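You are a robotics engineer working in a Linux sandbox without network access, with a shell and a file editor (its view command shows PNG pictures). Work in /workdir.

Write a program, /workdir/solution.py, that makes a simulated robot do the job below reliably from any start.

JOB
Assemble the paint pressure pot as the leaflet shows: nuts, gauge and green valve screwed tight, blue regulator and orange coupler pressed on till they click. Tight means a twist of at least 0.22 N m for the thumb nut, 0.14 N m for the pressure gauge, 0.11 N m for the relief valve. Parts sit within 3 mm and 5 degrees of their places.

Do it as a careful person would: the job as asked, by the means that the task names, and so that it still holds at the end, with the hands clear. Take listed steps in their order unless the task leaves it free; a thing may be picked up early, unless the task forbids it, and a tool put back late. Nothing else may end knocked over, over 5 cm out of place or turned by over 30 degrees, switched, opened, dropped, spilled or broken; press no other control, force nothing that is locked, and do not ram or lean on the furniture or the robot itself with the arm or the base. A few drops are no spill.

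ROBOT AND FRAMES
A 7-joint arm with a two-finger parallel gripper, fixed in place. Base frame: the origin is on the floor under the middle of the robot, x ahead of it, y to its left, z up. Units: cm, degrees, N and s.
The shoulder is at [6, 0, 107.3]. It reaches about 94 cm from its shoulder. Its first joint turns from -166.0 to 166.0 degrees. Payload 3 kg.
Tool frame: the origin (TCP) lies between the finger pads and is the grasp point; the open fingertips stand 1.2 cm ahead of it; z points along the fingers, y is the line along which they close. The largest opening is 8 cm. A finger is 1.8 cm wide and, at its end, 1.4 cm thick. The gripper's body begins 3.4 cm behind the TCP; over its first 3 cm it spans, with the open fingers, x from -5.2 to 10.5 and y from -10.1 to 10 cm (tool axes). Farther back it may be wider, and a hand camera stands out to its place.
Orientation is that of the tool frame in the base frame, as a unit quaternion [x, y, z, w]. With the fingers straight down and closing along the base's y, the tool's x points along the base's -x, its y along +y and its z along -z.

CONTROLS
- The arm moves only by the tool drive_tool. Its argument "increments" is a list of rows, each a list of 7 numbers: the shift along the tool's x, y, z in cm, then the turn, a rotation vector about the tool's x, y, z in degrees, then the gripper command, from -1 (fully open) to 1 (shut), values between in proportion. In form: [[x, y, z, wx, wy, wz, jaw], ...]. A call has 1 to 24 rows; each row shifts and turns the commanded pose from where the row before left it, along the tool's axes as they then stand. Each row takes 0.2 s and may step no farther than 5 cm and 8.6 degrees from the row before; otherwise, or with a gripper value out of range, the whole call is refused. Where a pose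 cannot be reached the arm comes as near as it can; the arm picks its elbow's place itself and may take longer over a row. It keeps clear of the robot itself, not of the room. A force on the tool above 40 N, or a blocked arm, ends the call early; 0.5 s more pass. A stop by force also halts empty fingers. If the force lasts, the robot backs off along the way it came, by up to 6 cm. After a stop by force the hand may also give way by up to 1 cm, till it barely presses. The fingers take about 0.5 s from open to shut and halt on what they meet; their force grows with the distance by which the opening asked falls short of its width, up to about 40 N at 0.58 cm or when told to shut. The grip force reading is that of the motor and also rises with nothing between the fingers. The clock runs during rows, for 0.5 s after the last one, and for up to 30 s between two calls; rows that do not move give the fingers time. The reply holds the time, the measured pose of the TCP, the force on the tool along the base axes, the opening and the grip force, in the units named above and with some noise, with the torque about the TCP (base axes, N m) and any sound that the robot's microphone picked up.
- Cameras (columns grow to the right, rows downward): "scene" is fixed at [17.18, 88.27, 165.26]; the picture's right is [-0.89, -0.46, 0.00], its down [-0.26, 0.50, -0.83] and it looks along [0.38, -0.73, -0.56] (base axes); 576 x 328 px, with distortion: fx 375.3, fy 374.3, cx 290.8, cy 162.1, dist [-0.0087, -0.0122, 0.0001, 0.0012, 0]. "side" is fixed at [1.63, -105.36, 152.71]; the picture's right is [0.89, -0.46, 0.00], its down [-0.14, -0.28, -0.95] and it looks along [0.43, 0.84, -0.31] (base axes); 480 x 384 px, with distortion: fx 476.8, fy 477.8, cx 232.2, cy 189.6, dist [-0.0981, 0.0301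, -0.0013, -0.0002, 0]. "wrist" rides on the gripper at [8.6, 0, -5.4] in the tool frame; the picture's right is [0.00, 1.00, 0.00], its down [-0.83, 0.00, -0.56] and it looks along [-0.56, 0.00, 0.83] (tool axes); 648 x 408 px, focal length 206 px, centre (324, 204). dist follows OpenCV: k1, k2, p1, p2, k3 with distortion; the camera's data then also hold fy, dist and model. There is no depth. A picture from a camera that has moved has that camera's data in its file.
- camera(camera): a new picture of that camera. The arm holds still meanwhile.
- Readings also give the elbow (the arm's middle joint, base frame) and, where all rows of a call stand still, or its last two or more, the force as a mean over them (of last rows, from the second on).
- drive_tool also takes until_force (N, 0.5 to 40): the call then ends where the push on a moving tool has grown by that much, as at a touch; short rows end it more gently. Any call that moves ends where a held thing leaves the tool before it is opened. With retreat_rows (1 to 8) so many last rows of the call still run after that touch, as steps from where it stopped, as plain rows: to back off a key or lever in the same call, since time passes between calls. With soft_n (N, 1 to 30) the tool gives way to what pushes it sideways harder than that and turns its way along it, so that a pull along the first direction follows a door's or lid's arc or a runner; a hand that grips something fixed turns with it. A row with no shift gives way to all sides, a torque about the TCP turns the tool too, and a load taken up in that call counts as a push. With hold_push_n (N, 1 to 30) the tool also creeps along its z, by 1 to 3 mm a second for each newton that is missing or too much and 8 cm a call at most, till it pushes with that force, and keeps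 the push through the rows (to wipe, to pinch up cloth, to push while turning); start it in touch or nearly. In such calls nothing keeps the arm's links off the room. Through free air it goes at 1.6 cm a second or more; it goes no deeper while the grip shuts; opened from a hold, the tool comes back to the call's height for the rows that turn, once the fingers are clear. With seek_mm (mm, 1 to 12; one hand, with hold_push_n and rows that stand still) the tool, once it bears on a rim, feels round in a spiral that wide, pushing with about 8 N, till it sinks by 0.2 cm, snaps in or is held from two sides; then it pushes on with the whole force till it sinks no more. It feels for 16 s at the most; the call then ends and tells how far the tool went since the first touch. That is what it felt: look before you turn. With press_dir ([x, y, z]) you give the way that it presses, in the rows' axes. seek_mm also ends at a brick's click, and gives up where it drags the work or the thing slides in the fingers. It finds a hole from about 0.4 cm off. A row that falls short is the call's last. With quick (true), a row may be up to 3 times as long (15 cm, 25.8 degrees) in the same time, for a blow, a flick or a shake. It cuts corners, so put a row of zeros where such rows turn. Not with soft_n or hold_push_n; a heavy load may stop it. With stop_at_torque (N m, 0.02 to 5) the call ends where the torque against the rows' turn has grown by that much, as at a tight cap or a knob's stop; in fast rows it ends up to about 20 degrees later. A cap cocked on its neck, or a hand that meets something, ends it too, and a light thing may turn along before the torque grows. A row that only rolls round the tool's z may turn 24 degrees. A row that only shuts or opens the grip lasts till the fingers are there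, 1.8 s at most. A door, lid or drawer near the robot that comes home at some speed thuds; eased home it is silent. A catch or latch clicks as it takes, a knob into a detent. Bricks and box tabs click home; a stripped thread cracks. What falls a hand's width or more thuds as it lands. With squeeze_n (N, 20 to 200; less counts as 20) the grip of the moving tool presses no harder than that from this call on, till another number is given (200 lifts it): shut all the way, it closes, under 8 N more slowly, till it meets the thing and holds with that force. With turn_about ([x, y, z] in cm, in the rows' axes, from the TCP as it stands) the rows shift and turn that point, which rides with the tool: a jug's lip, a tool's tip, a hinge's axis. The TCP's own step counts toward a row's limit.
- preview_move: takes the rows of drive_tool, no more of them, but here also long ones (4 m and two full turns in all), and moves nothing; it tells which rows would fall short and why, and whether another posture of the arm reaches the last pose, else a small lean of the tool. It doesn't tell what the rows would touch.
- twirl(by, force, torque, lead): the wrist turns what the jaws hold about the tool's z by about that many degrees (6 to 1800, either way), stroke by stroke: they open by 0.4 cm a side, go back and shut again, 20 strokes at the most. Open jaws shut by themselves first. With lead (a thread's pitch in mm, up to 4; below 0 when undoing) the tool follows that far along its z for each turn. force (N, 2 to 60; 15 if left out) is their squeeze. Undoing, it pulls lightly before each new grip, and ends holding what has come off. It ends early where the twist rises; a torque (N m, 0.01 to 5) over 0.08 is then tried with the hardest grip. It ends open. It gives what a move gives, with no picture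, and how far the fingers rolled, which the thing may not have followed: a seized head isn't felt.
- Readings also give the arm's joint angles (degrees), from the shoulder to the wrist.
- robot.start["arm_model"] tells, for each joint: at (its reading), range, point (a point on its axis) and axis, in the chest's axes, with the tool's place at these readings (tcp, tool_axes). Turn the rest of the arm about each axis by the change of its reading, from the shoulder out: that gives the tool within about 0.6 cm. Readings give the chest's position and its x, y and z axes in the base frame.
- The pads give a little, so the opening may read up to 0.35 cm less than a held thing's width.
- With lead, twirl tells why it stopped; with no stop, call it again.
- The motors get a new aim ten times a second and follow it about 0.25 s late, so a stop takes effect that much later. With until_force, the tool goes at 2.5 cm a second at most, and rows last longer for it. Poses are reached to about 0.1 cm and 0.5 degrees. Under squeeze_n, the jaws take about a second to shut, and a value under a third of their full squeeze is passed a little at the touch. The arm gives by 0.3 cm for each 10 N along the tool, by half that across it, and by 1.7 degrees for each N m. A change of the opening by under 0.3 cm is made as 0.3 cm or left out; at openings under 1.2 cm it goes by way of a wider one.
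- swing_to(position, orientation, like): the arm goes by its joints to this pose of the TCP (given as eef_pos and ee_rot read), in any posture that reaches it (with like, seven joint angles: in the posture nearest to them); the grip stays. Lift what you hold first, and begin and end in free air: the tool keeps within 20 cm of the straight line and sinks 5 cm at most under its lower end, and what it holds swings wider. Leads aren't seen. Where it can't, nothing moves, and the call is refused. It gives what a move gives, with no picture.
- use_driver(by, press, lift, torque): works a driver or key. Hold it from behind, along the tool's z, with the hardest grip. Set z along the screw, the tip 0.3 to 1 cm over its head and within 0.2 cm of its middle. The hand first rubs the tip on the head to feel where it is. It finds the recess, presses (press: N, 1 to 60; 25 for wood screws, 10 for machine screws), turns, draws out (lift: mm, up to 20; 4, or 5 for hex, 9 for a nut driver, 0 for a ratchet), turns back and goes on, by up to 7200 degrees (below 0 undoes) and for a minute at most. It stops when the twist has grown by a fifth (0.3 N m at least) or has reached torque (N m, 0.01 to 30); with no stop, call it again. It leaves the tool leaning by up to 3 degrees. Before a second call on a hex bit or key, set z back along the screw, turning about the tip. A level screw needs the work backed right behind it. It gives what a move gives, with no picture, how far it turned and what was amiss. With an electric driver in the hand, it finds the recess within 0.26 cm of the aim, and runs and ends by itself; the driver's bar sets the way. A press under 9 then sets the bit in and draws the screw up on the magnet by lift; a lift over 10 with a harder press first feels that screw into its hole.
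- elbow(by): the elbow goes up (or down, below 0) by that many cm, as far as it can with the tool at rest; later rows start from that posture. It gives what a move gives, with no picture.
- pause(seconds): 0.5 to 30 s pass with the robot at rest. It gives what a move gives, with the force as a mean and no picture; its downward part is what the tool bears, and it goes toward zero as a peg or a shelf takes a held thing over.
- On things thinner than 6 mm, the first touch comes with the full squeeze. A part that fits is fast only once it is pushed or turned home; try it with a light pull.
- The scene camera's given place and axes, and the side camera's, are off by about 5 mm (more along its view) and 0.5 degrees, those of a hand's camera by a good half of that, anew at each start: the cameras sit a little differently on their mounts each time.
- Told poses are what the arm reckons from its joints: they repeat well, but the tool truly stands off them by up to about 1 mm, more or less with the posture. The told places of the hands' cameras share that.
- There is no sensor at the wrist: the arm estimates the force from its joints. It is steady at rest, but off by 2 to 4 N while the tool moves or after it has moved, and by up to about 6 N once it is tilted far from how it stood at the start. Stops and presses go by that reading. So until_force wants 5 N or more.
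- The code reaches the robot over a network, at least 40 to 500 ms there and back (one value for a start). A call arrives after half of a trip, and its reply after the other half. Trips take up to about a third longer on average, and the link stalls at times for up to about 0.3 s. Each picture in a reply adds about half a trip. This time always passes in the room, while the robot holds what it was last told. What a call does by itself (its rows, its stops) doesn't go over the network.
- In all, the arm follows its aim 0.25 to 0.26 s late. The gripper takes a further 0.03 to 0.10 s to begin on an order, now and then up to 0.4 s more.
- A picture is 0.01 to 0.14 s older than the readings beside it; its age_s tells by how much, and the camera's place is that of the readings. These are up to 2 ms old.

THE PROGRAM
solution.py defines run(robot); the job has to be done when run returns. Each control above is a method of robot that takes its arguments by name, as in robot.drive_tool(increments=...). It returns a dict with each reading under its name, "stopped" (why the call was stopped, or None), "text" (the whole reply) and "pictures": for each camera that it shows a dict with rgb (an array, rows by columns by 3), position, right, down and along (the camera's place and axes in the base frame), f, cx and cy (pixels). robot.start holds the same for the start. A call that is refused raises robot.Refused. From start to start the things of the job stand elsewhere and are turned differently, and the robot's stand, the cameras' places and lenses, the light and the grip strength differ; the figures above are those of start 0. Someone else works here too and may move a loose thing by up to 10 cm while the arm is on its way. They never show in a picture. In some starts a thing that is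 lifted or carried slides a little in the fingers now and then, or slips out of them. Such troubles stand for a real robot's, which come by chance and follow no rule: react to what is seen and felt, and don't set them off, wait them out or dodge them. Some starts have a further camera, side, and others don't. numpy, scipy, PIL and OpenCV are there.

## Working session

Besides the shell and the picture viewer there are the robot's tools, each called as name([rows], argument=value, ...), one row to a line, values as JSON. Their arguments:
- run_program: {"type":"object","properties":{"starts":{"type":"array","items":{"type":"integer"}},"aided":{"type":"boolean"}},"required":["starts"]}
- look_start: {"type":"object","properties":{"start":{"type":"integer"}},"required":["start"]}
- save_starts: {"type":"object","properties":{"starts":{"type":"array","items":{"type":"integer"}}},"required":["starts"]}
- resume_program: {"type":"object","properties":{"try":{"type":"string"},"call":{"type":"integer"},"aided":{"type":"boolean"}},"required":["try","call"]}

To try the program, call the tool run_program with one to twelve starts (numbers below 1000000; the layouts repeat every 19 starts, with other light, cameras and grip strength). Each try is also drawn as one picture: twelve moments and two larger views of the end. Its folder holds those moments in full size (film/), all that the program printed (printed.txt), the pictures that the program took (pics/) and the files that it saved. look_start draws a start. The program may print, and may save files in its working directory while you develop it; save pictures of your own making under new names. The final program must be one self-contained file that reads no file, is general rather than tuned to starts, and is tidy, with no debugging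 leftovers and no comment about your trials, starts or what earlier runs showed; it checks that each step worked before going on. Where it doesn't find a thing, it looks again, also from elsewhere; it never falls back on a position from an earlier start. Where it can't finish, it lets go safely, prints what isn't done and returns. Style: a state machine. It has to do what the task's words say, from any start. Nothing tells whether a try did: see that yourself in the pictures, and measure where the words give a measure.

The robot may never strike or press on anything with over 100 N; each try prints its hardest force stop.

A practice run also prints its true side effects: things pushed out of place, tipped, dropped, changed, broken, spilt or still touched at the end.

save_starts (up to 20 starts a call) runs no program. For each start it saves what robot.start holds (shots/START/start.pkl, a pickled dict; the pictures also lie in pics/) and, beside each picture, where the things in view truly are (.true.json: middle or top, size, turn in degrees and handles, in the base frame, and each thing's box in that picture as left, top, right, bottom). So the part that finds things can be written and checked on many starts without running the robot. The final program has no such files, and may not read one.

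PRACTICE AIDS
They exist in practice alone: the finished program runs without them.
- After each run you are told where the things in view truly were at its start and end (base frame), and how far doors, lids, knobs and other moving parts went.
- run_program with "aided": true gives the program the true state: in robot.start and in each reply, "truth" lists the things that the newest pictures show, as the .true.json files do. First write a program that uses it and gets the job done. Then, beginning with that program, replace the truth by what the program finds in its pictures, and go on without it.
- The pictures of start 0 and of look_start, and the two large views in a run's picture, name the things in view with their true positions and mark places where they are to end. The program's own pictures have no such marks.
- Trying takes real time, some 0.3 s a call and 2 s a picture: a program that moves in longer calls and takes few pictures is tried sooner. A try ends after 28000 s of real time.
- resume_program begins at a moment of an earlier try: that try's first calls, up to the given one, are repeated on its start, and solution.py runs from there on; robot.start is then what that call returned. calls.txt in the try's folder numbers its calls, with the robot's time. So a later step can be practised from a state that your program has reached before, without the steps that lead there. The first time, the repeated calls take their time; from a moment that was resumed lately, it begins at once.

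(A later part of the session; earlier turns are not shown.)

View /workdir/v/m_scene0.png

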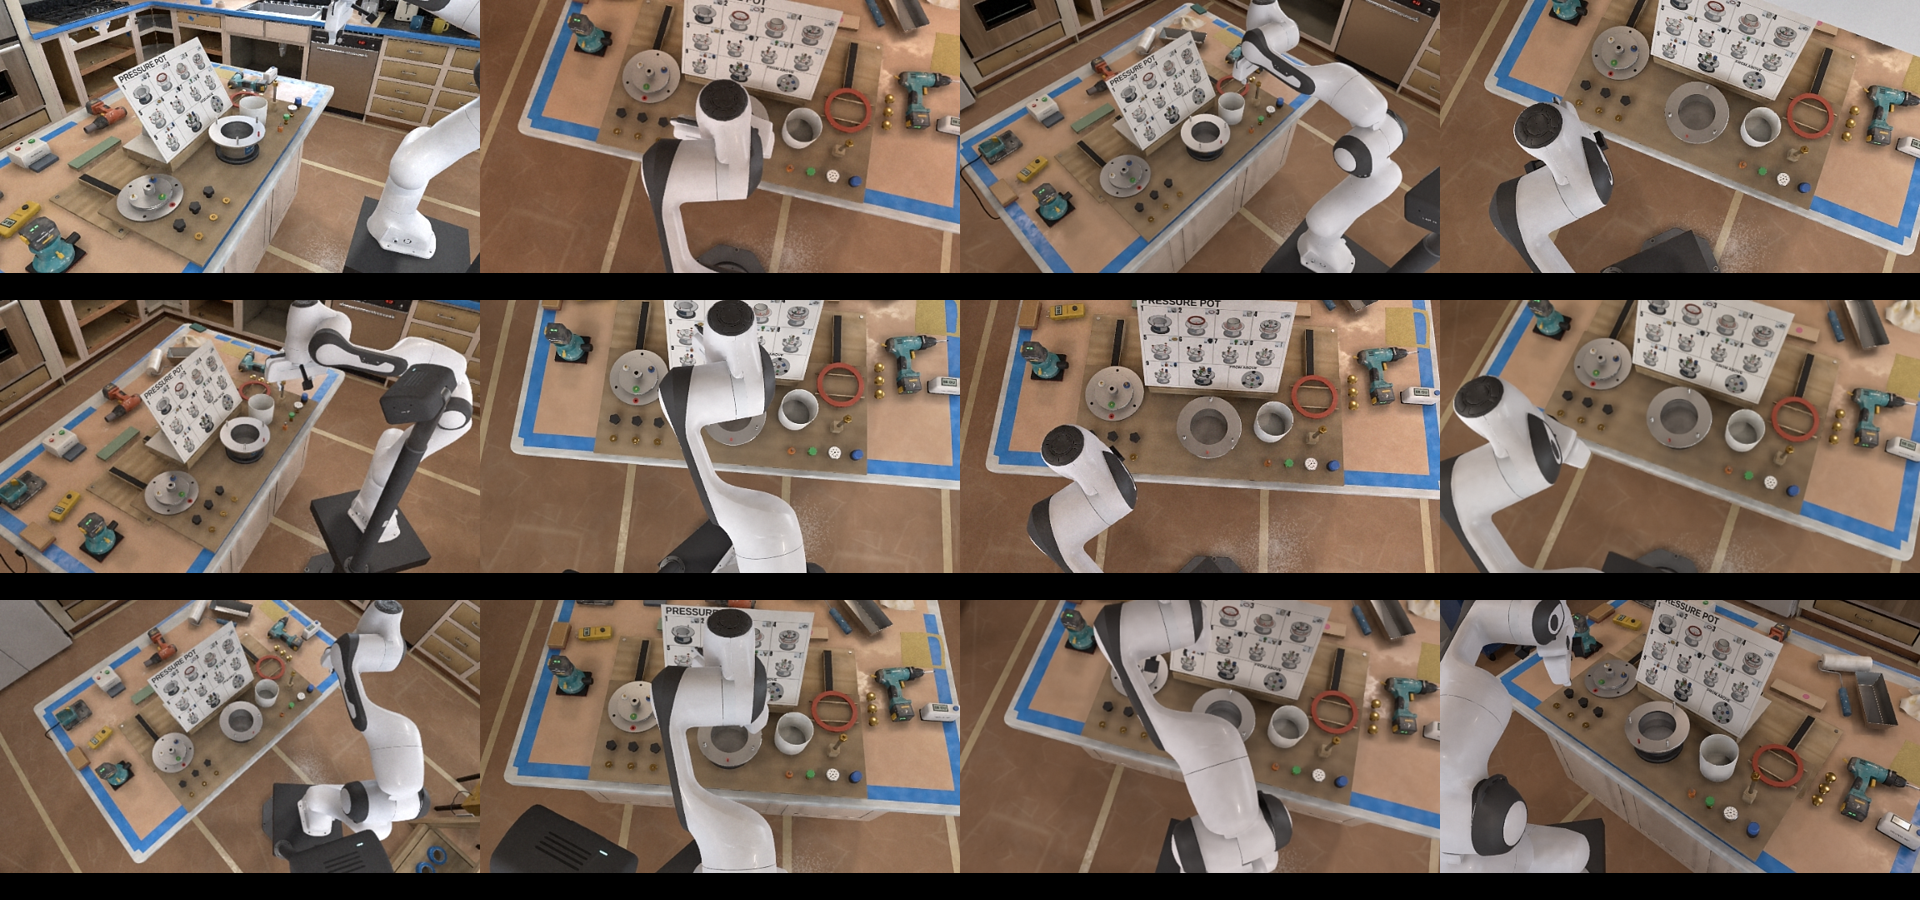

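View /workdir/v/m_wrist0.png

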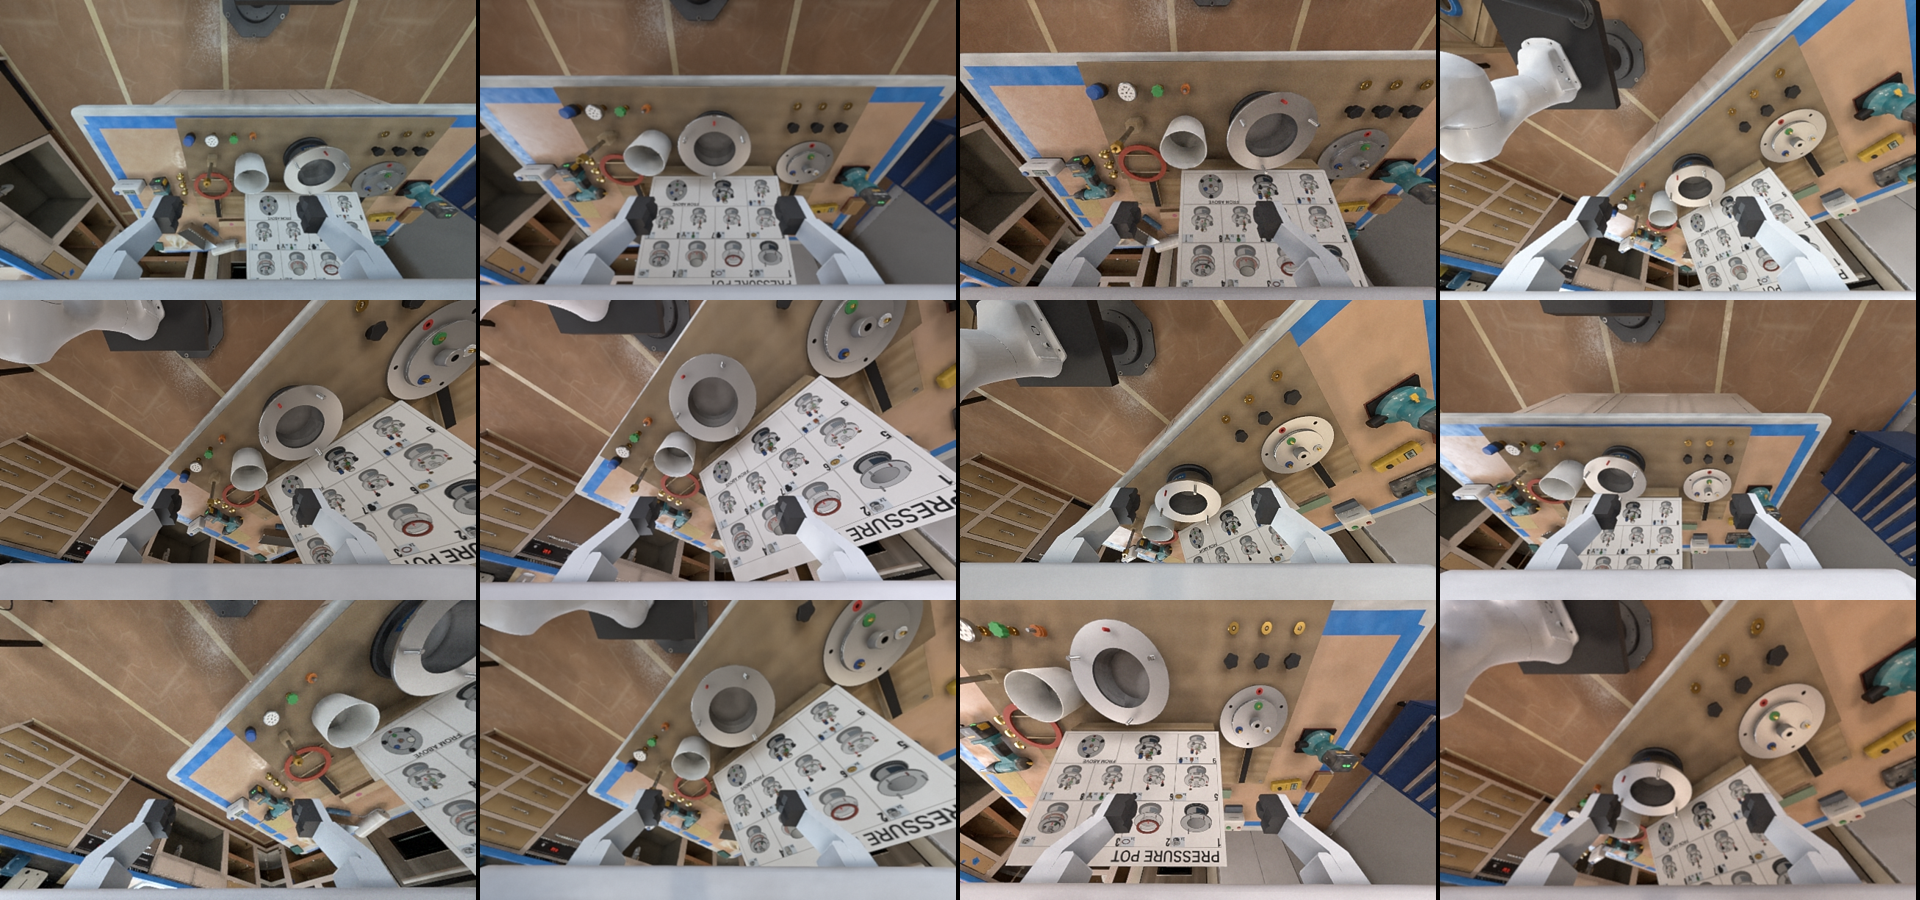

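```bash
cd /workdir; python3 -c "
import json,glob,pickle,numpy as np
for s in range(19):
    T={}
    for f in glob.glob(f'shots/{s}/pics/*.true.json'):
        for t in json.load(open(f))['things']:
            T[(t['name'],tuple(t['centre']))]=t
    st=pickle.load(open(f'shots/{s}/start.pkl','rb'))
    L=[t for t in T.values() if t['name']=='pot liner'][0]
    a=np.radians(L['yaw']+90); R=np.array([[np.cos(a),-np.sin(a)],[np.sin(a),np.cos(a)]])
    pot=np.array(L['centre'][:2])+R@np.array([-3.5,19.5])
    print(s,st['eef_pos'],'yaw',L['yaw']+90,'pot',pot.round(1),'potlocal',(R.T@pot).round(1),'z',L['centre'][2],list(st['pictures']), 'reach lid',np.linalg.norm(pot+R@np.array([12,31.5])-[6,0]).round(1), 'gasket',np.linalg.norm(pot+R@np.array([14.5,-33.8])-[6,0]).round(1))
    ref={'air regulator':[(-8.5,-38.5)],'brass washer':[(-9,23),(-9,30),(-9,37)],'hose coupler':[(-8.5,-19)],'lid gasket':[(14.5,-33.8)],'pickup tube':[(0,-32.5)],'pot lid':[(12,31.5)],'pot liner':[(3.5,-19.5)],'pressure gauge':[(-8.5,-31.5)],'relief valve':[(-8.5,-25)],'thumb nut':[(-3,22.8),(-3,29.8),(-3,36.8)],'pressure pot body':[(0,0)],'leaflet':[(23.2,0)]}
    for t in T.values():
        p=R.T@(np.array(t['centre'][:2])-pot)
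        if t['name'] not in ref: print('   other',t); continue
        d=min(np.linalg.norm(p-r) for r in ref[t['name']])
        if d>0.2 or abs(t['yaw']-L['yaw'])>0.5: print('   diff',t['name'],p,t['yaw'])
"
```

```text
0 [37.47, -12.11, 135.5] yaw 0.0 pot [60.5 11.5] potlocal [60.5 11.5] z 102.3 ['scene', 'wrist', 'side'] reach lid 79.2 gasket 72.5
1 [46.4, 12.27, 134.73] yaw 0.0 pot [60.5 11.5] potlocal [60.5 11.5] z 102.3 ['scene', 'wrist', 'side'] reach lid 79.2 gasket 72.5
2 [52.99, -9.57, 130.69] yaw 0.0 pot [60.5  6.5] potlocal [60.5  6.5] z 102.3 ['scene', 'wrist', 'side'] reach lid 76.6 gasket 74.2
3 [1.53, 48.51, 135.29] yaw 45.0 pot [31.1 54.4] potlocal [60.5 16.5] z 102.3 ['scene', 'wrist', 'side'] reach lid 85.9 gasket 72.0
4 [23.63, 32.77, 133.23] yaw 45.0 pot [31.1 47.4] potlocal [55.5 11.5] z 102.3 ['scene', 'wrist', 'side'] reach lid 79.0 gasket 68.2
5 [29.46, 41.32, 134.98] yaw 45.0 pot [31.1 40.3] potlocal [50.5  6.5] z 102.3 ['scene', 'wrist', 'side'] reach lid 72.0 gasket 65.0
6 [12.54, 53.64, 128.46] yaw 45.0 pot [41.7 50.9] potlocal [65.5  6.5] z 102.3 ['scene', 'wrist', 'side'] reach lid 84.6 gasket 79.2
7 [34.64, 30.79, 134.93] yaw 0.0 pot [60.5 11.5] potlocal [60.5 11.5] z 102.3 ['scene', 'wrist', 'side'] reach lid 79.2 gasket 72.5
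8 [48.4, 3.21, 132.6] yaw 45.0 pot [38.1 40.3] potlocal [55.5  1.5] z 102.3 ['scene', 'wrist', 'side'] reach lid 73.4 gasket 71.5
9 [27.24, 30.08, 134.87] yaw 45.0 pot [31.1 33.2] potlocal [45.5  1.5] z 102.3 ['scene', 'wrist', 'side'] reach lid 65.0 gasket 62.4
10 [48.01, 26.99, 134.74] yaw 0.0 pot [45.5 11.5] potlocal [45.5 11.5] z 102.3 ['scene', 'wrist', 'side'] reach lid 67.1 gasket 58.4
11 [16.6, 39.58, 126.46] yaw 45.0 pot [38.1 33.2] potlocal [50.5 -3.5] z 102.3 ['scene', 'wrist', 'side'] reach lid 66.6 gasket 69.1
   other {'name': 'pressure pot work board', 'centre': [44.9, 40.0, 97.0], 'size': [86.0, 47.0, 10.1], 'yaw': -45.0, 'tilt': 0, 'foot_top_z': [92.0, 102.1], 'box': [113, 62, 450, 315]}
12 [16.13, 37.59, 134.84] yaw 45.0 pot [41.7 43.8] potlocal [60.5  1.5] z 102.3 ['scene', 'wrist', 'side'] reach lid 77.7 gasket 76.1
13 [45.95, 15.53, 131.66] yaw 45.0 pot [31.1 33.2] potlocal [45.5  1.5] z 102.3 ['scene', 'wrist', 'side'] reach lid 65.0 gasket 62.4
14 [54.52, 8.48, 128.22] yaw 45.0 pot [41.7 36.8] potlocal [55.5 -3.5] z 102.3 ['scene', 'wrist', 'side'] reach lid 71.0 gasket 73.6
15 [30.12, 24.18, 128.72] yaw 45.0 pot [45.2 47.4] potlocal [65.5  1.5] z 102.3 ['scene', 'wrist', 'side'] reach lid 82.2 gasket 80.8
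16 [31.78, 41.64, 131.14] yaw 45.0 pot [38.1 33.2] potlocal [50.5 -3.5] z 102.3 ['scene', 'wrist', 'side'] reach lid 66.6 gasket 69.1
17 [55.46, -6.28, 130.69] yaw 0.0 pot [55.5 16.5] potlocal [55.5 16.5] z 102.3 ['scene', 'wrist', 'side'] reach lid 78.0 gasket 66.3
18 [45.51, -5.45, 135.68] yaw 45.0 pot [38.1 33.2] potlocal [50.5 -3.5] z 102.3 ['scene', 'wrist', 'side'] reach lid 66.6 gasket 69.1
```

```bash
cd /workdir; mkdir -p dev; cat > dev/base.py <<'EOF'
import numpy as np, cv2, math, pickle, time
from scipy.spatial.transform import Rotation as Rot

def Rz(a): return Rot.from_euler('z', a, degrees=True).as_matrix()
def Ry(a): return Rot.from_euler('y', a, degrees=True).as_matrix()
def Rx(a): return Rot.from_euler('x', a, degrees=True).as_matrix()
DOWN = np.diag([-1.0, 1.0, -1.0])
def down(yaw, pitch=0): return Rz(yaw) @ Ry(-pitch) @ DOWN
CAM_P = np.array([8.6, 0, -5.4]); CAM_A = np.array([-0.5627, 0, 0.8266])

class Arm:
    def __init__(s, robot):
        s.r = robot; s.jaw = -1.0; s.log=[]; s.take(robot.start)
    def take(s, rep):
        s.rep = rep
        s.p = np.array(rep['eef_pos'], float); s.R = Rot.from_quat(rep['ee_rot']).as_matrix()
        s.f = np.array(rep['contact_force']); s.gap = rep['finger_gap']
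        return rep
    def rows(s, p, R, step=4.5, turn=8.0, jaw=None, p0=None, R0=None):
        p0 = s.p if p0 is None else p0; R0 = s.R if R0 is None else R0
        jaw = s.jaw if jaw is None else jaw
        rv = Rot.from_matrix(R0.T @ R).as_rotvec(degrees=True)
        n = max(1, math.ceil(np.linalg.norm(p - p0) / step), math.ceil(np.linalg.norm(rv) / turn))
        out = []; Rk = R0
        for k in range(n):
            out.append([*map(float, Rk.T @ (p - p0) / n), *map(float, rv / n), float(jaw)])
            Rk = Rk @ Rot.from_rotvec(rv / n, degrees=True).as_matrix()
        return out
    def drive(s, rows, **kw):
        for i in range(0, len(rows), 24):
            rep = s.take(s.r.drive_tool(increments=rows[i:i + 24], **kw))
            if rep['stopped']: break
        return rep
    def move(s, p, R=None, step=4.5, jaw=None, **kw):
        if jaw is not None: s.jaw = jaw
        R = s.R if R is None else R
        rep = s.drive(s.rows(np.array(p, float), R, step), **kw)
        e = s.p - p
        print('move', np.round(p,2), 'err', e.round(2), round(np.degrees(Rot.from_matrix(R.T@s.R).magnitude()),2), 'F', s.f, 'M', rep['moment'], 'gap', s.gap, rep['grip_force'], 't', rep['t'], rep['stopped'] or '', list(rep.get('pictures') or []), rep.get('sound',''))
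        return rep
    def grip(s, gap, **kw):
        s.jaw = float(np.clip(1 - gap / 4, -1, 1))
        rep = s.drive([[0,0,0,0,0,0,s.jaw]], **kw)
        print('grip', gap, '->', s.gap, rep['grip_force'], s.p, s.f, rep['t'], rep['stopped'] or '')
        return rep
    def shot(s, name, cam='wrist'):
        rep = s.take(s.r.camera(camera=cam))
        pickle.dump(rep, open(f'{name}.pkl', 'wb'))
        cv2.imwrite(f'{name}.png', rep['pictures'][cam]['rgb'][..., ::-1])
        return rep['pictures'][cam]
    def view(s, target, R, dist):
        return np.array(target, float) - R @ (CAM_P + CAM_A * dist)
EOF
cat dev/base.py > solution.py; cat >> solution.py <<'EOF'
def run(robot):
    a = Arm(robot)
    print(robot.start['truth'] if 'truth' in robot.start else None)
    R = down(0, 20)
    n = np.array([-0.81,0,0.59]); up=np.array([0.59,0,0.81]); c=np.array([83.7,11.5,115.4])
    rep=a.move(a.view(c, R, 26), R); print(rep['text']); print(list(rep))
    a.shot('leaf_all')
    for j,v in enumerate([9,1,-7]):
        for i,u in enumerate([14,4.7,-4.7,-14] if j%2==0 else [-14,-4.7,4.7,14]):
            a.move(a.view(c+up*v+np.array([0,u,0]), R, 14.5), R)
            a.shot(f'leaf_{j}_{i}')
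    a.move([55,0,130], down(0))
EOF
```

```text
(no output)
```

run_program(starts=[0], aided=true)

```text
start 0: the program crashed; ended at 4 s after 2 calls; force stops 0; side effects: none; picture: runs/003_start0/film.png
truly, at the start (base frame, cm): lid gasket middle [75.0, -22.3, 98.7], turned -90.0 degrees; pot liner middle [64.0, -8.0, 102.3], turned -90.0 degrees; pot lid middle [72.5, 43.0, 99.9], turned -90.0 degrees; brass washer middle [51.5, 48.5, 98.5], turned -90.0 degrees; brass washer middle [51.5, 41.5, 98.5], turned -90.0 degrees; brass washer middle [51.5, 34.5, 98.5], turned -90.0 degrees; pickup tube middle [60.5, -21.0, 104.8], turned -90.0 degrees; thumb nut middle [57.5, 48.3, 98.9], turned -90.0 degrees; thumb nut middle [57.5, 41.3, 98.9], turned -90.0 degrees; thumb nut middle [57.5, 34.3, 98.9], turned -90.0 degrees; pressure gauge middle [52.0, -20.0, 99.8], turned -90.0 degrees; relief valve middle [52.0, -13.5, 99.6], turned -90.0 degrees; air regulator middle [52.0, -27.0, 100.2], turned -90.0 degrees; hose coupler middle [52.0, -7.5, 99.4], turned -90.0 degrees
truly, at the end (base frame, cm): lid gasket middle [75.0, -22.3, 98.7], turned -90.0 degrees; pot liner middle [64.0, -8.0, 102.3], turned -90.0 degrees; pot lid middle [72.5, 43.0, 99.9], turned -90.0 degrees; brass washer middle [51.5, 48.5, 98.5], turned -90.0 degrees; brass washer middle [51.5, 41.5, 98.5], turned -90.0 degrees; brass washer middle [51.5, 34.5, 98.5], turned -90.0 degrees; pickup tube middle [60.5, -21.0, 104.8], turned -90.0 degrees; thumb nut middle [57.5, 48.3, 98.9], turned -90.0 degrees; thumb nut middle [57.5, 41.3, 98.9], turned -90.0 degrees; thumb nut middle [57.5, 34.3, 98.9], turned -90.0 degrees; pressure gauge middle [52.0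, -20.0, 99.8], turned -90.0 degrees; relief valve middle [52.0, -13.5, 99.6], turned -90.0 degrees; air regulator middle [52.0, -27.0, 100.2], turned -90.0 degrees; hose coupler middle [52.0, -7.5, 99.4], turned -90.0 degrees; leaflet middle [83.7, 11.5, 115.4], turned -90.0 degrees; pressure pot body middle [60.5, 11.5, 103.6], turned -90.0 degrees
, 0.4], 'yaw': -90.0, 'tilt': 0, 'foot_top_z': [98.3, 98.7]}, {'name': 'pickup tube', 'centre': [60.5, -21.0, 104.8], 'size': [2.3, 2.0, 14.4], 'yaw': -90.0, 'tilt': 0, 'foot_top_z': [97.6, 112.0]}, {'name': 'thumb nut', 'centre': [57.5, 48.3, 98.9], 'size': [3.1, 3.2, 2.7], 'yaw': -90.0, 'tilt': 0, 'foot_top_z': [97.6, 100.3]}, {'name': 'thumb nut', 'centre': [57.5, 41.3, 98.9], 'size': [3.1, 3.2, 2.7], 'yaw': -90.0, 'tilt': 0, 'foot_top_z': [97.6, 100.3]}, {'name': 'thumb nut', 'centre': [57.5, 34.3, 98.9], 'size': [3.1, 3.2, 2.7], 'yaw': -90.0, 'tilt': 0, 'foot_top_z': [97.6, 100.3]}, {'name': 'pressure gauge', 'centre': [52.0, -20.0, 99.8], 'size': [4.0, 4.0, 4.4], 'yaw': -90.0, 'tilt': 0, 'foot_top_z': [97.6, 102.0]}, {'name': 'relief valve', 'centre': [52.0, -13.5, 99.6], 'size': [2.6, 2.6, 4.0], 'yaw': -90.0, 'tilt': 0, 'foot_top_z': [97.6, 101.6]}, {'name': 'air regulator', 'centre': [52.0, -27.0, 100.2], 'size': [3.2, 3.2, 5.3], 'yaw': -90.0, 'tilt': 0, 'foot_top_z': [97.6, 102.9]}, {'name': 'hose coupler', 'centre': [52.0, -7.5, 99.4], 'size': [2.0, 2.0, 3.6], 'yaw': -90.0, 'tilt': 0, 'foot_top_z': [97.6, 101.2]}]
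move [ 72.53  11.5  128.46] err [ 0.03  0.07 -0.07] 0.23 F [-0.1 -0.5  1.1] M [0.18, 0.32, -0.14] gap 7.99 0.0 t 3.1  [] 
t: 3.1
eef_pos: [72.56, 11.57, 128.39]
ee_rot: [0.0, 0.985, 0.002, 0.174]
contact_force: [-0.1, -0.5, 1.1]
moment: [0.18, 0.32, -0.14]
finger_gap: 7.99
grip_force: 0.0
joint angles: [0.9, 10.6, 11.3, 79.8, -6.2, 70.2, 12.7]
elbow: [19.79, 1.79, 136.89]
joints allow a turn about the tool's z of: [100.0, -220.0]
chest position: [0.01, 0.02, 107.31]
chest axes: [[1.0, 0.0, 0.0], [0.0, 1.0, 0.0], [0.0, 0.0, 1.0]]
['stopped', 'text', 't', 'eef_pos', 'ee_rot', 'contact_force', 'moment', 'finger_gap', 'grip_force', 'joint angles', 'elbow', "joints allow a turn about the tool's z of", 'chest position', 'chest axes', 'truth', 'pictures']
Traceback (most recent call last):
  File "solution.py", line 59, in run
    a.shot('leaf_all')
    ~~~~~~^^^^^^^^^^^^
  File "solution.py", line 47, in shot
    rep = s.take(s.r.camera(camera=cam))
  File "solution.py", line 16, in take
    s.p = np.array(rep['eef_pos'], float); s.R = Rot.from_quat(rep['ee_rot']).as_matrix()
                   ~~~^^^^^^^^^^^
KeyError: 'eef_pos'
```

```bash
cd /workdir; sed -i 's/rep = s.take(s.r.camera(camera=cam))/rep = s.r.camera(camera=cam); rep["pose"]=(s.p,s.R,s.gap)/' dev/base.py solution.py; sed -i "s/print(robot.start\['truth'\].*/pass/" solution.py
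```

```text
(no output)
```

run_program(starts=[0], aided=true)

```text
start 0: the program ran to its end; ended at 31 s after 27 calls; force stops 0; side effects: none; picture: runs/004_start0/film.png
truly, at the start (base frame, cm): lid gasket middle [75.0, -22.3, 98.7], turned -90.0 degrees; pot liner middle [64.0, -8.0, 102.3], turned -90.0 degrees; pot lid middle [72.5, 43.0, 99.9], turned -90.0 degrees; brass washer middle [51.5, 48.5, 98.5], turned -90.0 degrees; brass washer middle [51.5, 41.5, 98.5], turned -90.0 degrees; brass washer middle [51.5, 34.5, 98.5], turned -90.0 degrees; pickup tube middle [60.5, -21.0, 104.8], turned -90.0 degrees; thumb nut middle [57.5, 48.3, 98.9], turned -90.0 degrees; thumb nut middle [57.5, 41.3, 98.9], turned -90.0 degrees; thumb nut middle [57.5, 34.3, 98.9], turned -90.0 degrees; pressure gauge middle [52.0, -20.0, 99.8], turned -90.0 degrees; relief valve middle [52.0, -13.5, 99.6], turned -90.0 degrees; air regulator middle [52.0, -27.0, 100.2], turned -90.0 degrees; hose coupler middle [52.0, -7.5, 99.4], turned -90.0 degrees
truly, at the end (base frame, cm): lid gasket middle [75.0, -22.3, 98.7], turned -90.0 degrees; pot liner middle [64.0, -8.0, 102.3], turned -90.0 degrees; pot lid middle [72.5, 43.0, 99.9], turned -90.0 degrees; brass washer middle [51.5, 48.5, 98.5], turned -90.0 degrees; brass washer middle [51.5, 41.5, 98.5], turned -90.0 degrees; brass washer middle [51.5, 34.5, 98.5], turned -90.0 degrees; pickup tube middle [60.5, -21.0, 104.8], turned -90.0 degrees; thumb nut middle [57.5, 48.3, 98.9], turned -90.0 degrees; thumb nut middle [57.5, 41.3, 98.9], turned -90.0 degrees; thumb nut middle [57.5, 34.3, 98.9], turned -90.0 degrees; pressure gauge middle [52.0, -20.0, 99.8], turned -90.0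 degrees; relief valve middle [52.0, -13.5, 99.6], turned -90.0 degrees; air regulator middle [52.0, -27.0, 100.2], turned -90.0 degrees; hose coupler middle [52.0, -7.5, 99.4], turned -90.0 degrees; pressure pot body middle [60.5, 11.5, 103.6], turned -90.0 degrees; leaflet middle [83.7, 11.5, 115.4], turned -90.0 degrees
move [ 72.53  11.5  128.46] err [ 0.03  0.07 -0.07] 0.23 F [-0.1 -0.5  1.1] M [0.18, 0.32, -0.14] gap 7.99 0.0 t 3.1  [] 
t: 3.1
eef_pos: [72.56, 11.57, 128.39]
ee_rot: [0.0, 0.985, 0.002, 0.174]
contact_force: [-0.1, -0.5, 1.1]
moment: [0.18, 0.32, -0.14]
finger_gap: 7.99
grip_force: 0.0
joint angles: [0.9, 10.6, 11.3, 79.8, -6.2, 70.2, 12.7]
elbow: [19.79, 1.79, 136.89]
joints allow a turn about the tool's z of: [100.0, -220.0]
chest position: [0.01, 0.02, 107.31]
chest axes: [[1.0, 0.0, 0.0], [0.0, 1.0, 0.0], [0.0, 0.0, 1.0]]
['stopped', 'text', 't', 'eef_pos', 'ee_rot', 'contact_force', 'moment', 'finger_gap', 'grip_force', 'joint angles', 'elbow', "joints allow a turn about the tool's z of", 'chest position', 'chest axes', 'truth', 'pictures']
move [ 87.17  25.5  129.03] err [-7.28 -6.86 -0.34] 0.26 F [ 0.2 -0.4 -0.3] M [0.03, 0.12, -0.19] gap 7.99 0.1 t 5.6  [] 
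move [ 87.17  16.2  129.03] err [-7.18  2.4  -0.36] 0.17 F [ 1.7  0.  -1.1] M [0.15, 0.31, -0.08] gap 7.99 0.0 t 7.4  [] 
move [ 87.17   6.8  129.03] err [-7.02 11.34 -0.48] 0.18 F [1.7 0.  0.5] M [0.06, 0.35, -0.1] gap 7.99 0.1 t 9.1  [] 
move [ 87.17  -2.5  129.03] err [-6.42 18.61 -0.39] 0.38 F [ 1.8 -0.9 -0.7] M [0.31, 0.35, -0.22] gap 7.99 0.1 t 10.9  [] 
move [ 82.45  -2.5  122.55] err [-0.03 -0.05 -0.05] 0.26 F [ 1.1  0.3 -0.5] M [0.12, 0.27, -0.17] gap 7.99 0.0 t 13.6  [] 
move [ 82.45   6.8  122.55] err [ 0.09 -0.03 -0.05] 0.12 F [ 1.9 -0.4 -1.2] M [0.09, 0.14, -0.23] gap 7.99 0.0 t 15.6  [] 
move [ 82.45  16.2  122.55] err [-0.04 -0.06 -0.1 ] 0.36 F [ 2.3  0.4 -0.8] M [0.16, 0.46, -0.23] gap 7.99 0.1 t 17.6  [] 
move [ 82.45  25.5  122.55] err [-0.18 -3.1   0.03] 0.51 F [0.1 0.5 0. ] M [0.12, 0.09, -0.12] gap 7.99 0.1 t 19.8  [] 
move [ 77.73  25.5  116.07] err [-0.08  0.02 -0.03] 0.19 F [ 0.4 -0.3 -0.4] M [0.29, 0.17, -0.22] gap 7.99 0.1 t 22.1  [] 
move [ 77.73  16.2  116.07] err [ 0.05 -0.06  0.  ] 0.34 F [ 0.  -0.2 -0.9] M [0.22, 0.19, -0.15] gap 7.99 0.0 t 24.2  [] 
move [ 77.73   6.8  116.07] err [0.06 0.04 0.01] 0.15 F [-1.3  0.4 -0.3] M [0.06, -0.11, -0.31] gap 7.99 0.1 t 26.2  [] 
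move [ 77.73  -2.5  116.07] err [-0.07  0.02  0.16] 0.2 F [ 2.1  1.  -1.8] M [0.1, 0.42, -0.18] gap 7.99 0.1 t 28.3  [] 
move [ 55   0 130] err [ 0.05  0.11 -0.03] 0.43 F [ 1.4 -1.1  1. ] M [0.2, 0.29, -0.14] gap 7.99 0.2 t 31.0  []
```

```bash
cd /workdir; ls runs/004_start0 runs/004_start0/pics | head -80; cat runs/004_start0/calls.txt | head; cat > dev/mont.py <<'EOF'
import sys
from PIL import Image, ImageDraw
def mont(files, out, cols=2, scale=1.0, rot=0, crop=None, label=True):
    ims=[]
    for f in files:
        im=Image.open(f).convert('RGB')
        if crop: im=im.crop(crop)
        if rot: im=im.rotate(rot,expand=True)
        if scale!=1: im=im.resize((int(im.width*scale),int(im.height*scale)),Image.BICUBIC)
        if label: ImageDraw.Draw(im).text((3,3),'/'.join(f.split('/')[-2:]),fill=(255,255,0))
        ims.append(im)
    W=max(i.width for i in ims); H=max(i.height for i in ims)
    M=Image.new('RGB',(W*min(cols,len(ims)),H*((len(ims)+cols-1)//cols)))
    for k,im in enumerate(ims): M.paste(im,((k%cols)*W,(k//cols)*H))
    M.save(out)
if __name__=='__main__':
    import argparse
    p=argparse.ArgumentParser(); p.add_argument('out'); p.add_argument('files',nargs='+'); p.add_argument('-c',type=int,default=2); p.add_argument('-s',type=float,default=1); p.add_argument('-r',type=int,default=0); p.add_argument('-k',default=None)
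    a=p.parse_args(); mont(a.files,a.out,a.c,a.s,a.r,tuple(map(int,a.k.split(','))) if a.k else None)
EOF
D=$(dirname $(find runs/004_start0 -name leaf_all.png)); python3 dev/mont.py v/a.png $D/leaf_all.png -s 2.5 -r 180 -k 80,0,568,380
```

```text
runs/004_start0:
calls.txt
film
film.png
leaf_0_0.pkl
leaf_0_0.png
leaf_0_1.pkl
leaf_0_1.png
leaf_0_2.pkl
leaf_0_2.png
leaf_0_3.pkl
leaf_0_3.png
leaf_1_0.pkl
leaf_1_0.png
leaf_1_1.pkl
leaf_1_1.png
leaf_1_2.pkl
leaf_1_2.png
leaf_1_3.pkl
leaf_1_3.png
leaf_2_0.pkl
leaf_2_0.png
leaf_2_1.pkl
leaf_2_1.png
leaf_2_2.pkl
leaf_2_2.png
leaf_2_3.pkl
leaf_2_3.png
leaf_all.pkl
leaf_all.png
pics
printed.txt
solution.py

runs/004_start0/pics:
000_scene.json
000_scene.png
000_side.json
000_side.png
000_wrist.json
000_wrist.png
002_wrist.json
002_wrist.png
005_wrist.json
005_wrist.png
007_wrist.json
007_wrist.png
009_wrist.json
009_wrist.png
012_wrist.json
012_wrist.png
014_wrist.json
014_wrist.png
016_wrist.json
016_wrist.png
019_wrist.json
019_wrist.png
021_wrist.json
021_wrist.png
024_wrist.json
024_wrist.png
026_wrist.json
026_wrist.png
028_wrist.json
028_wrist.png
031_wrist.json
031_wrist.png
1 3.1 s drive_tool
2 3.5 s camera
3 5.6 s drive_tool
4 6.1 s camera
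5 7.4 s drive_tool
6 7.7 s camera
7 9.1 s drive_tool
8 9.5 s camera
9 10.9 s drive_tool
10 11.2 s camera
```

View /workdir/v/a.png

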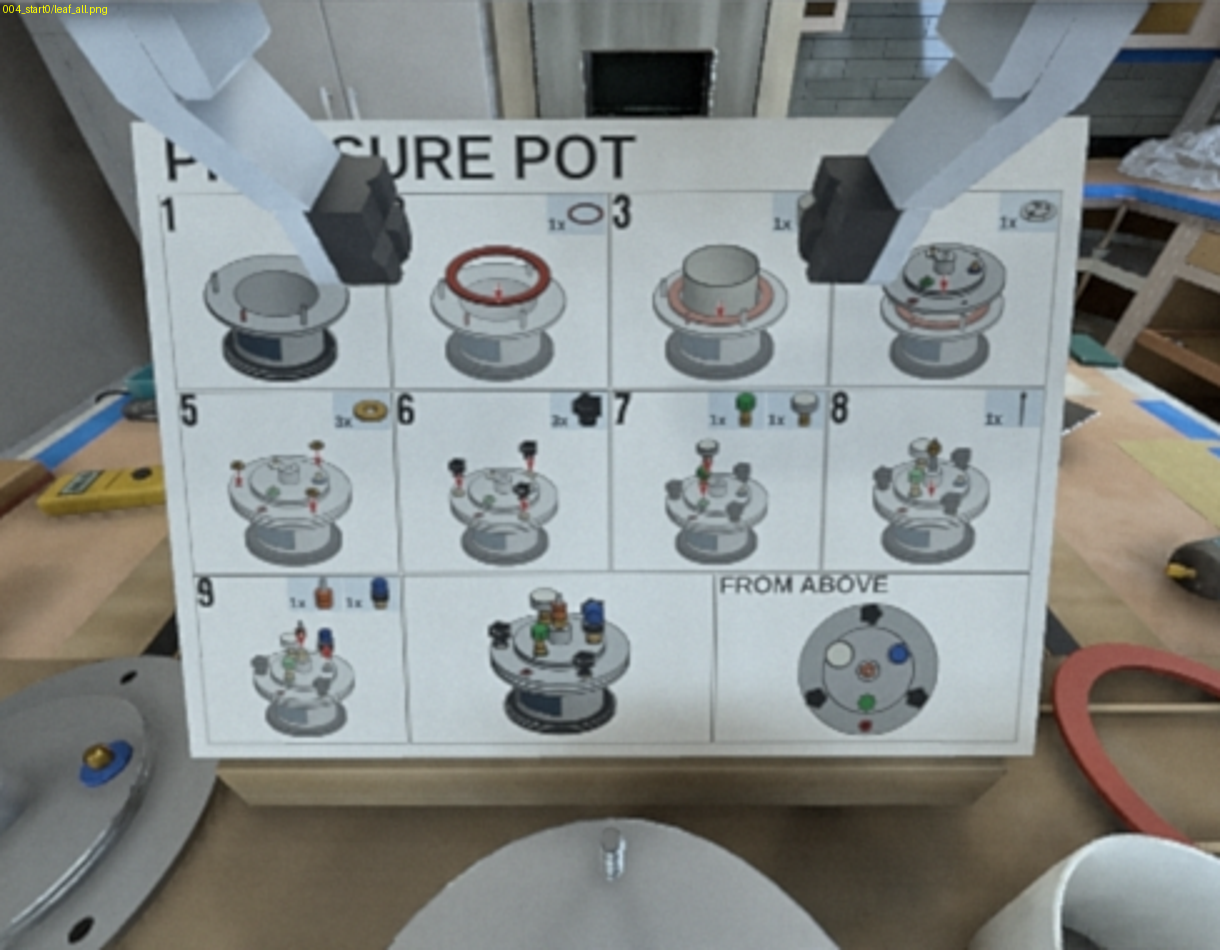

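```bash
cd /workdir; D=runs/004_start0; python3 dev/mont.py v/a.png $D/leaf_0_3.png $D/leaf_1_0.png $D/leaf_1_1.png $D/leaf_1_3.png $D/leaf_2_0.png $D/leaf_2_2.png -s 1.5 -r 180 -k 100,0,548,380 -c 3
```

```text
(no output)
```

View /workdir/v/a.png

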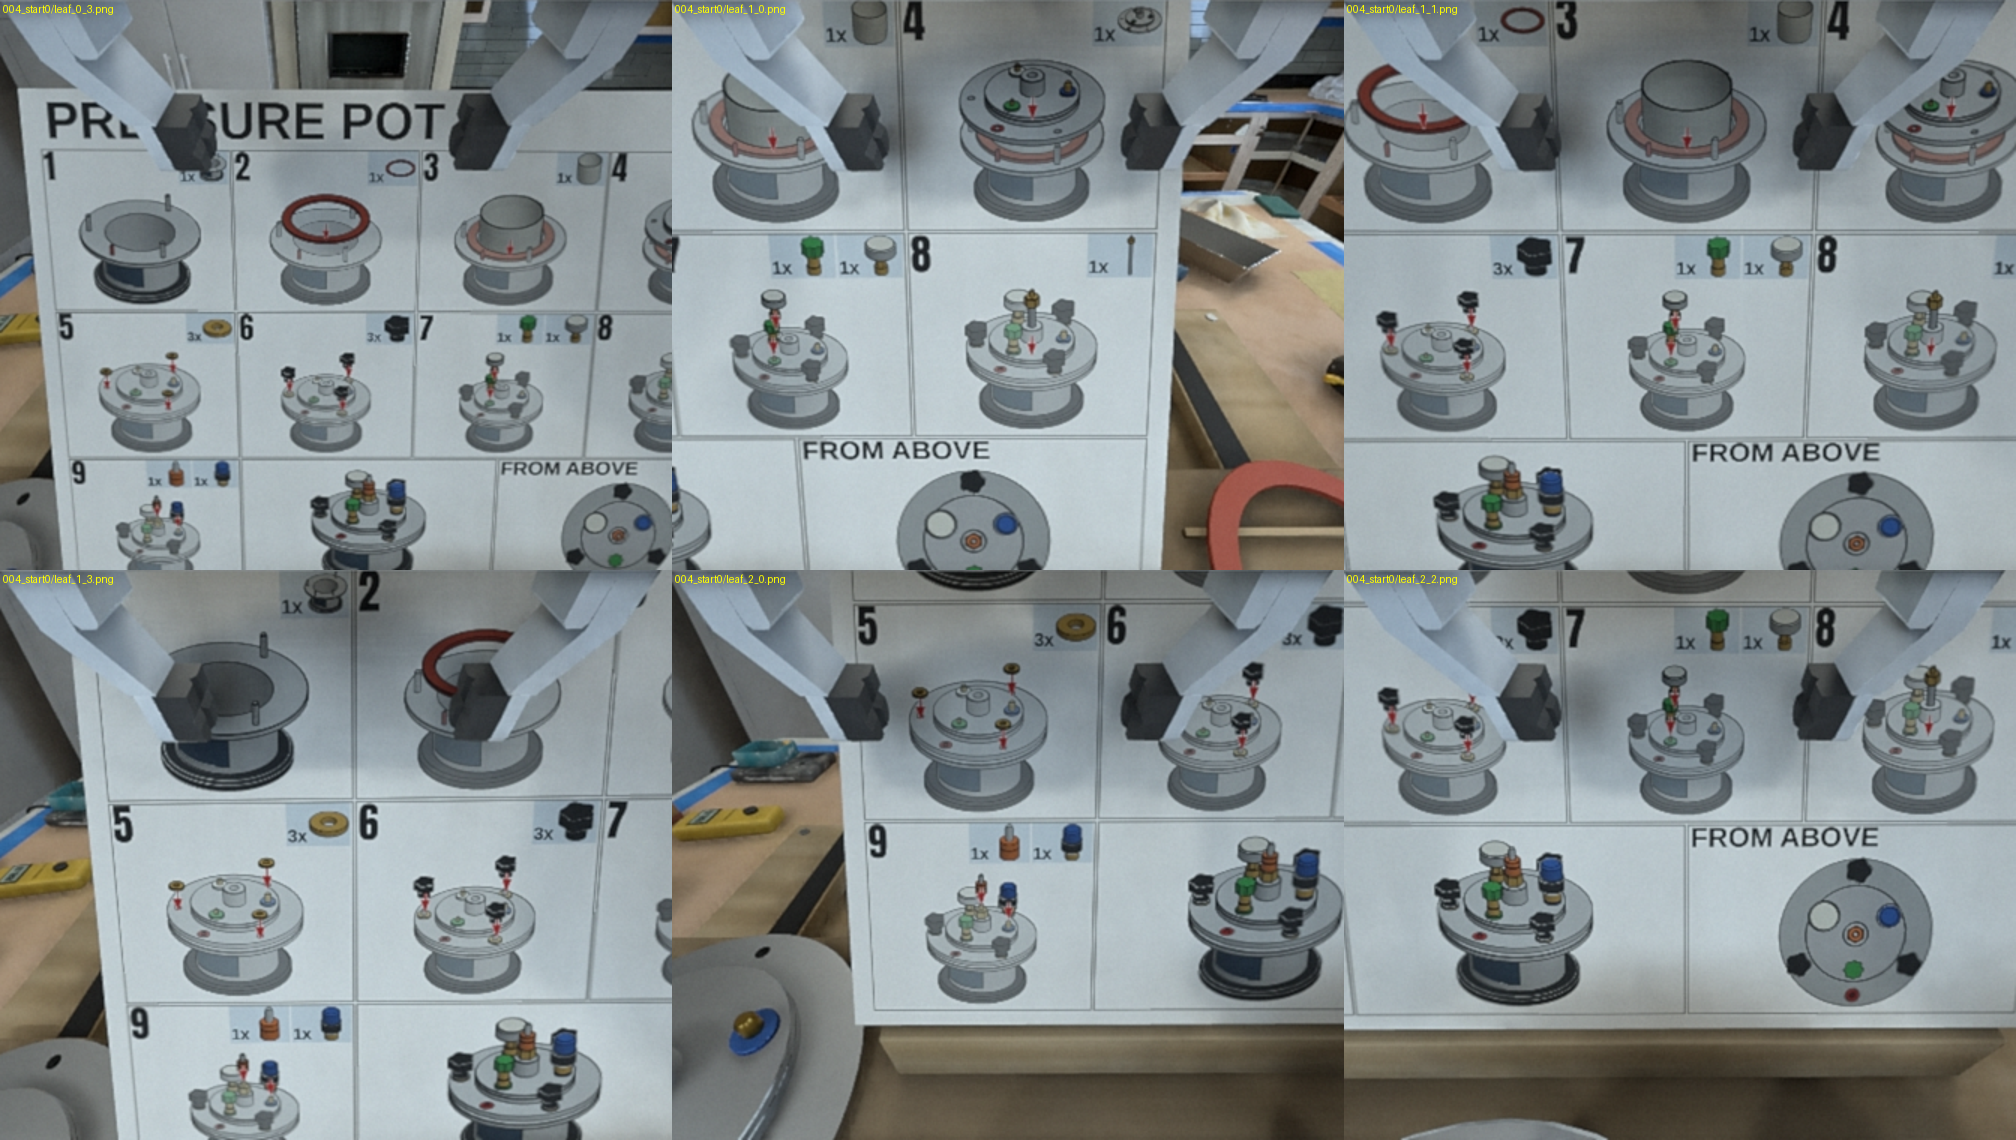

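View /workdir/runs/004_start0/film.png

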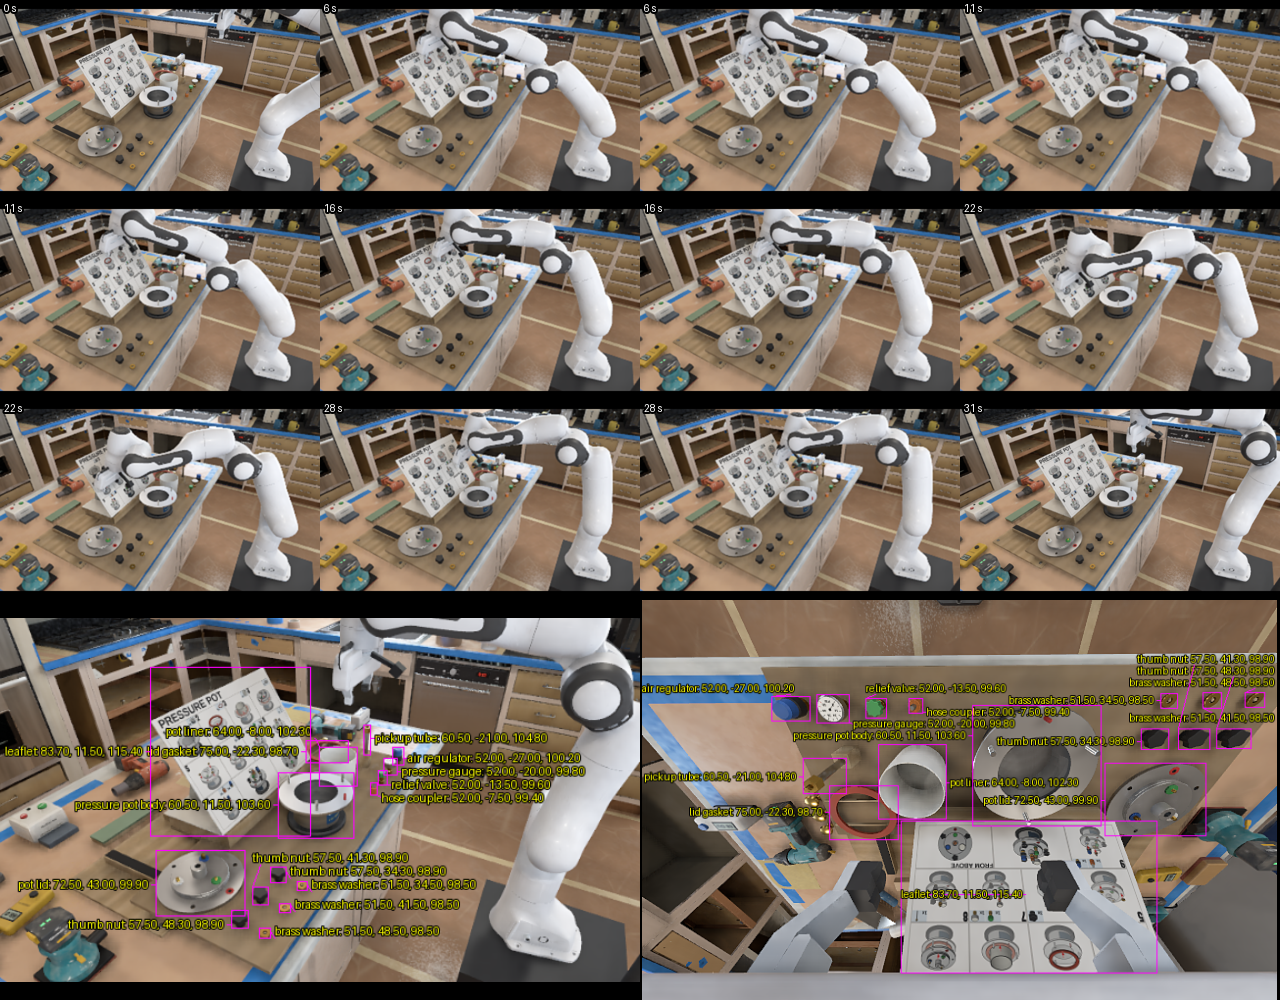

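```bash
cd /workdir; cat dev/base.py > solution.py; cat >> solution.py <<'EOF'
def run(robot):
    a = Arm(robot)
    R = down(0)
    def go(name, p, R=R):
        a.move(p, R); a.shot(name)
    go('pot_hi', [60.5,11.5,122])
    go('pot_lo', [60.5,11.5,113])
    go('pot_c', [66,11.5,116])
    a.move([60,30,120])
    go('lid_hi', [72.5,43,113])
    go('lid_lo', [72.5,43,106])
    go('nut_hi', [57.5,41.3,108])
    go('nut_lo', [57.5,41.3,102.5])
    go('wash_lo', [51.5,41.5,101])
    go('wash_side', [47,41.5,102], down(0,25))
    go('lid_side', [62,43,106], down(0,25))
    a.move([45,30,120],R)
    go('pot_side', [47,11.5,112], down(0,25))
    a.move([50,-8,120],R)
    go('liner', [64,-8,116])
    go('tube', [60.5,-21,116])
    go('gasket', [75,-22.3,112])
    a.move([70,-21,118]); a.move([52,-17,118])
    go('fit_hi', [52,-17,108])
    go('coupler', [52,-7.5,104])
    go('valve', [52,-13.5,104.5])
    go('gauge', [52,-20,105])
    go('reg', [52,-27,105.5])
    go('fit_side1', [47,-23.5,103], down(0,30))
    go('fit_side2', [47,-10.5,103], down(0,30))
    go('tube_side', [54,-21,110], down(0,35))
    a.move([50,0,130], down(0))
EOF
```

```text
(no output)
```

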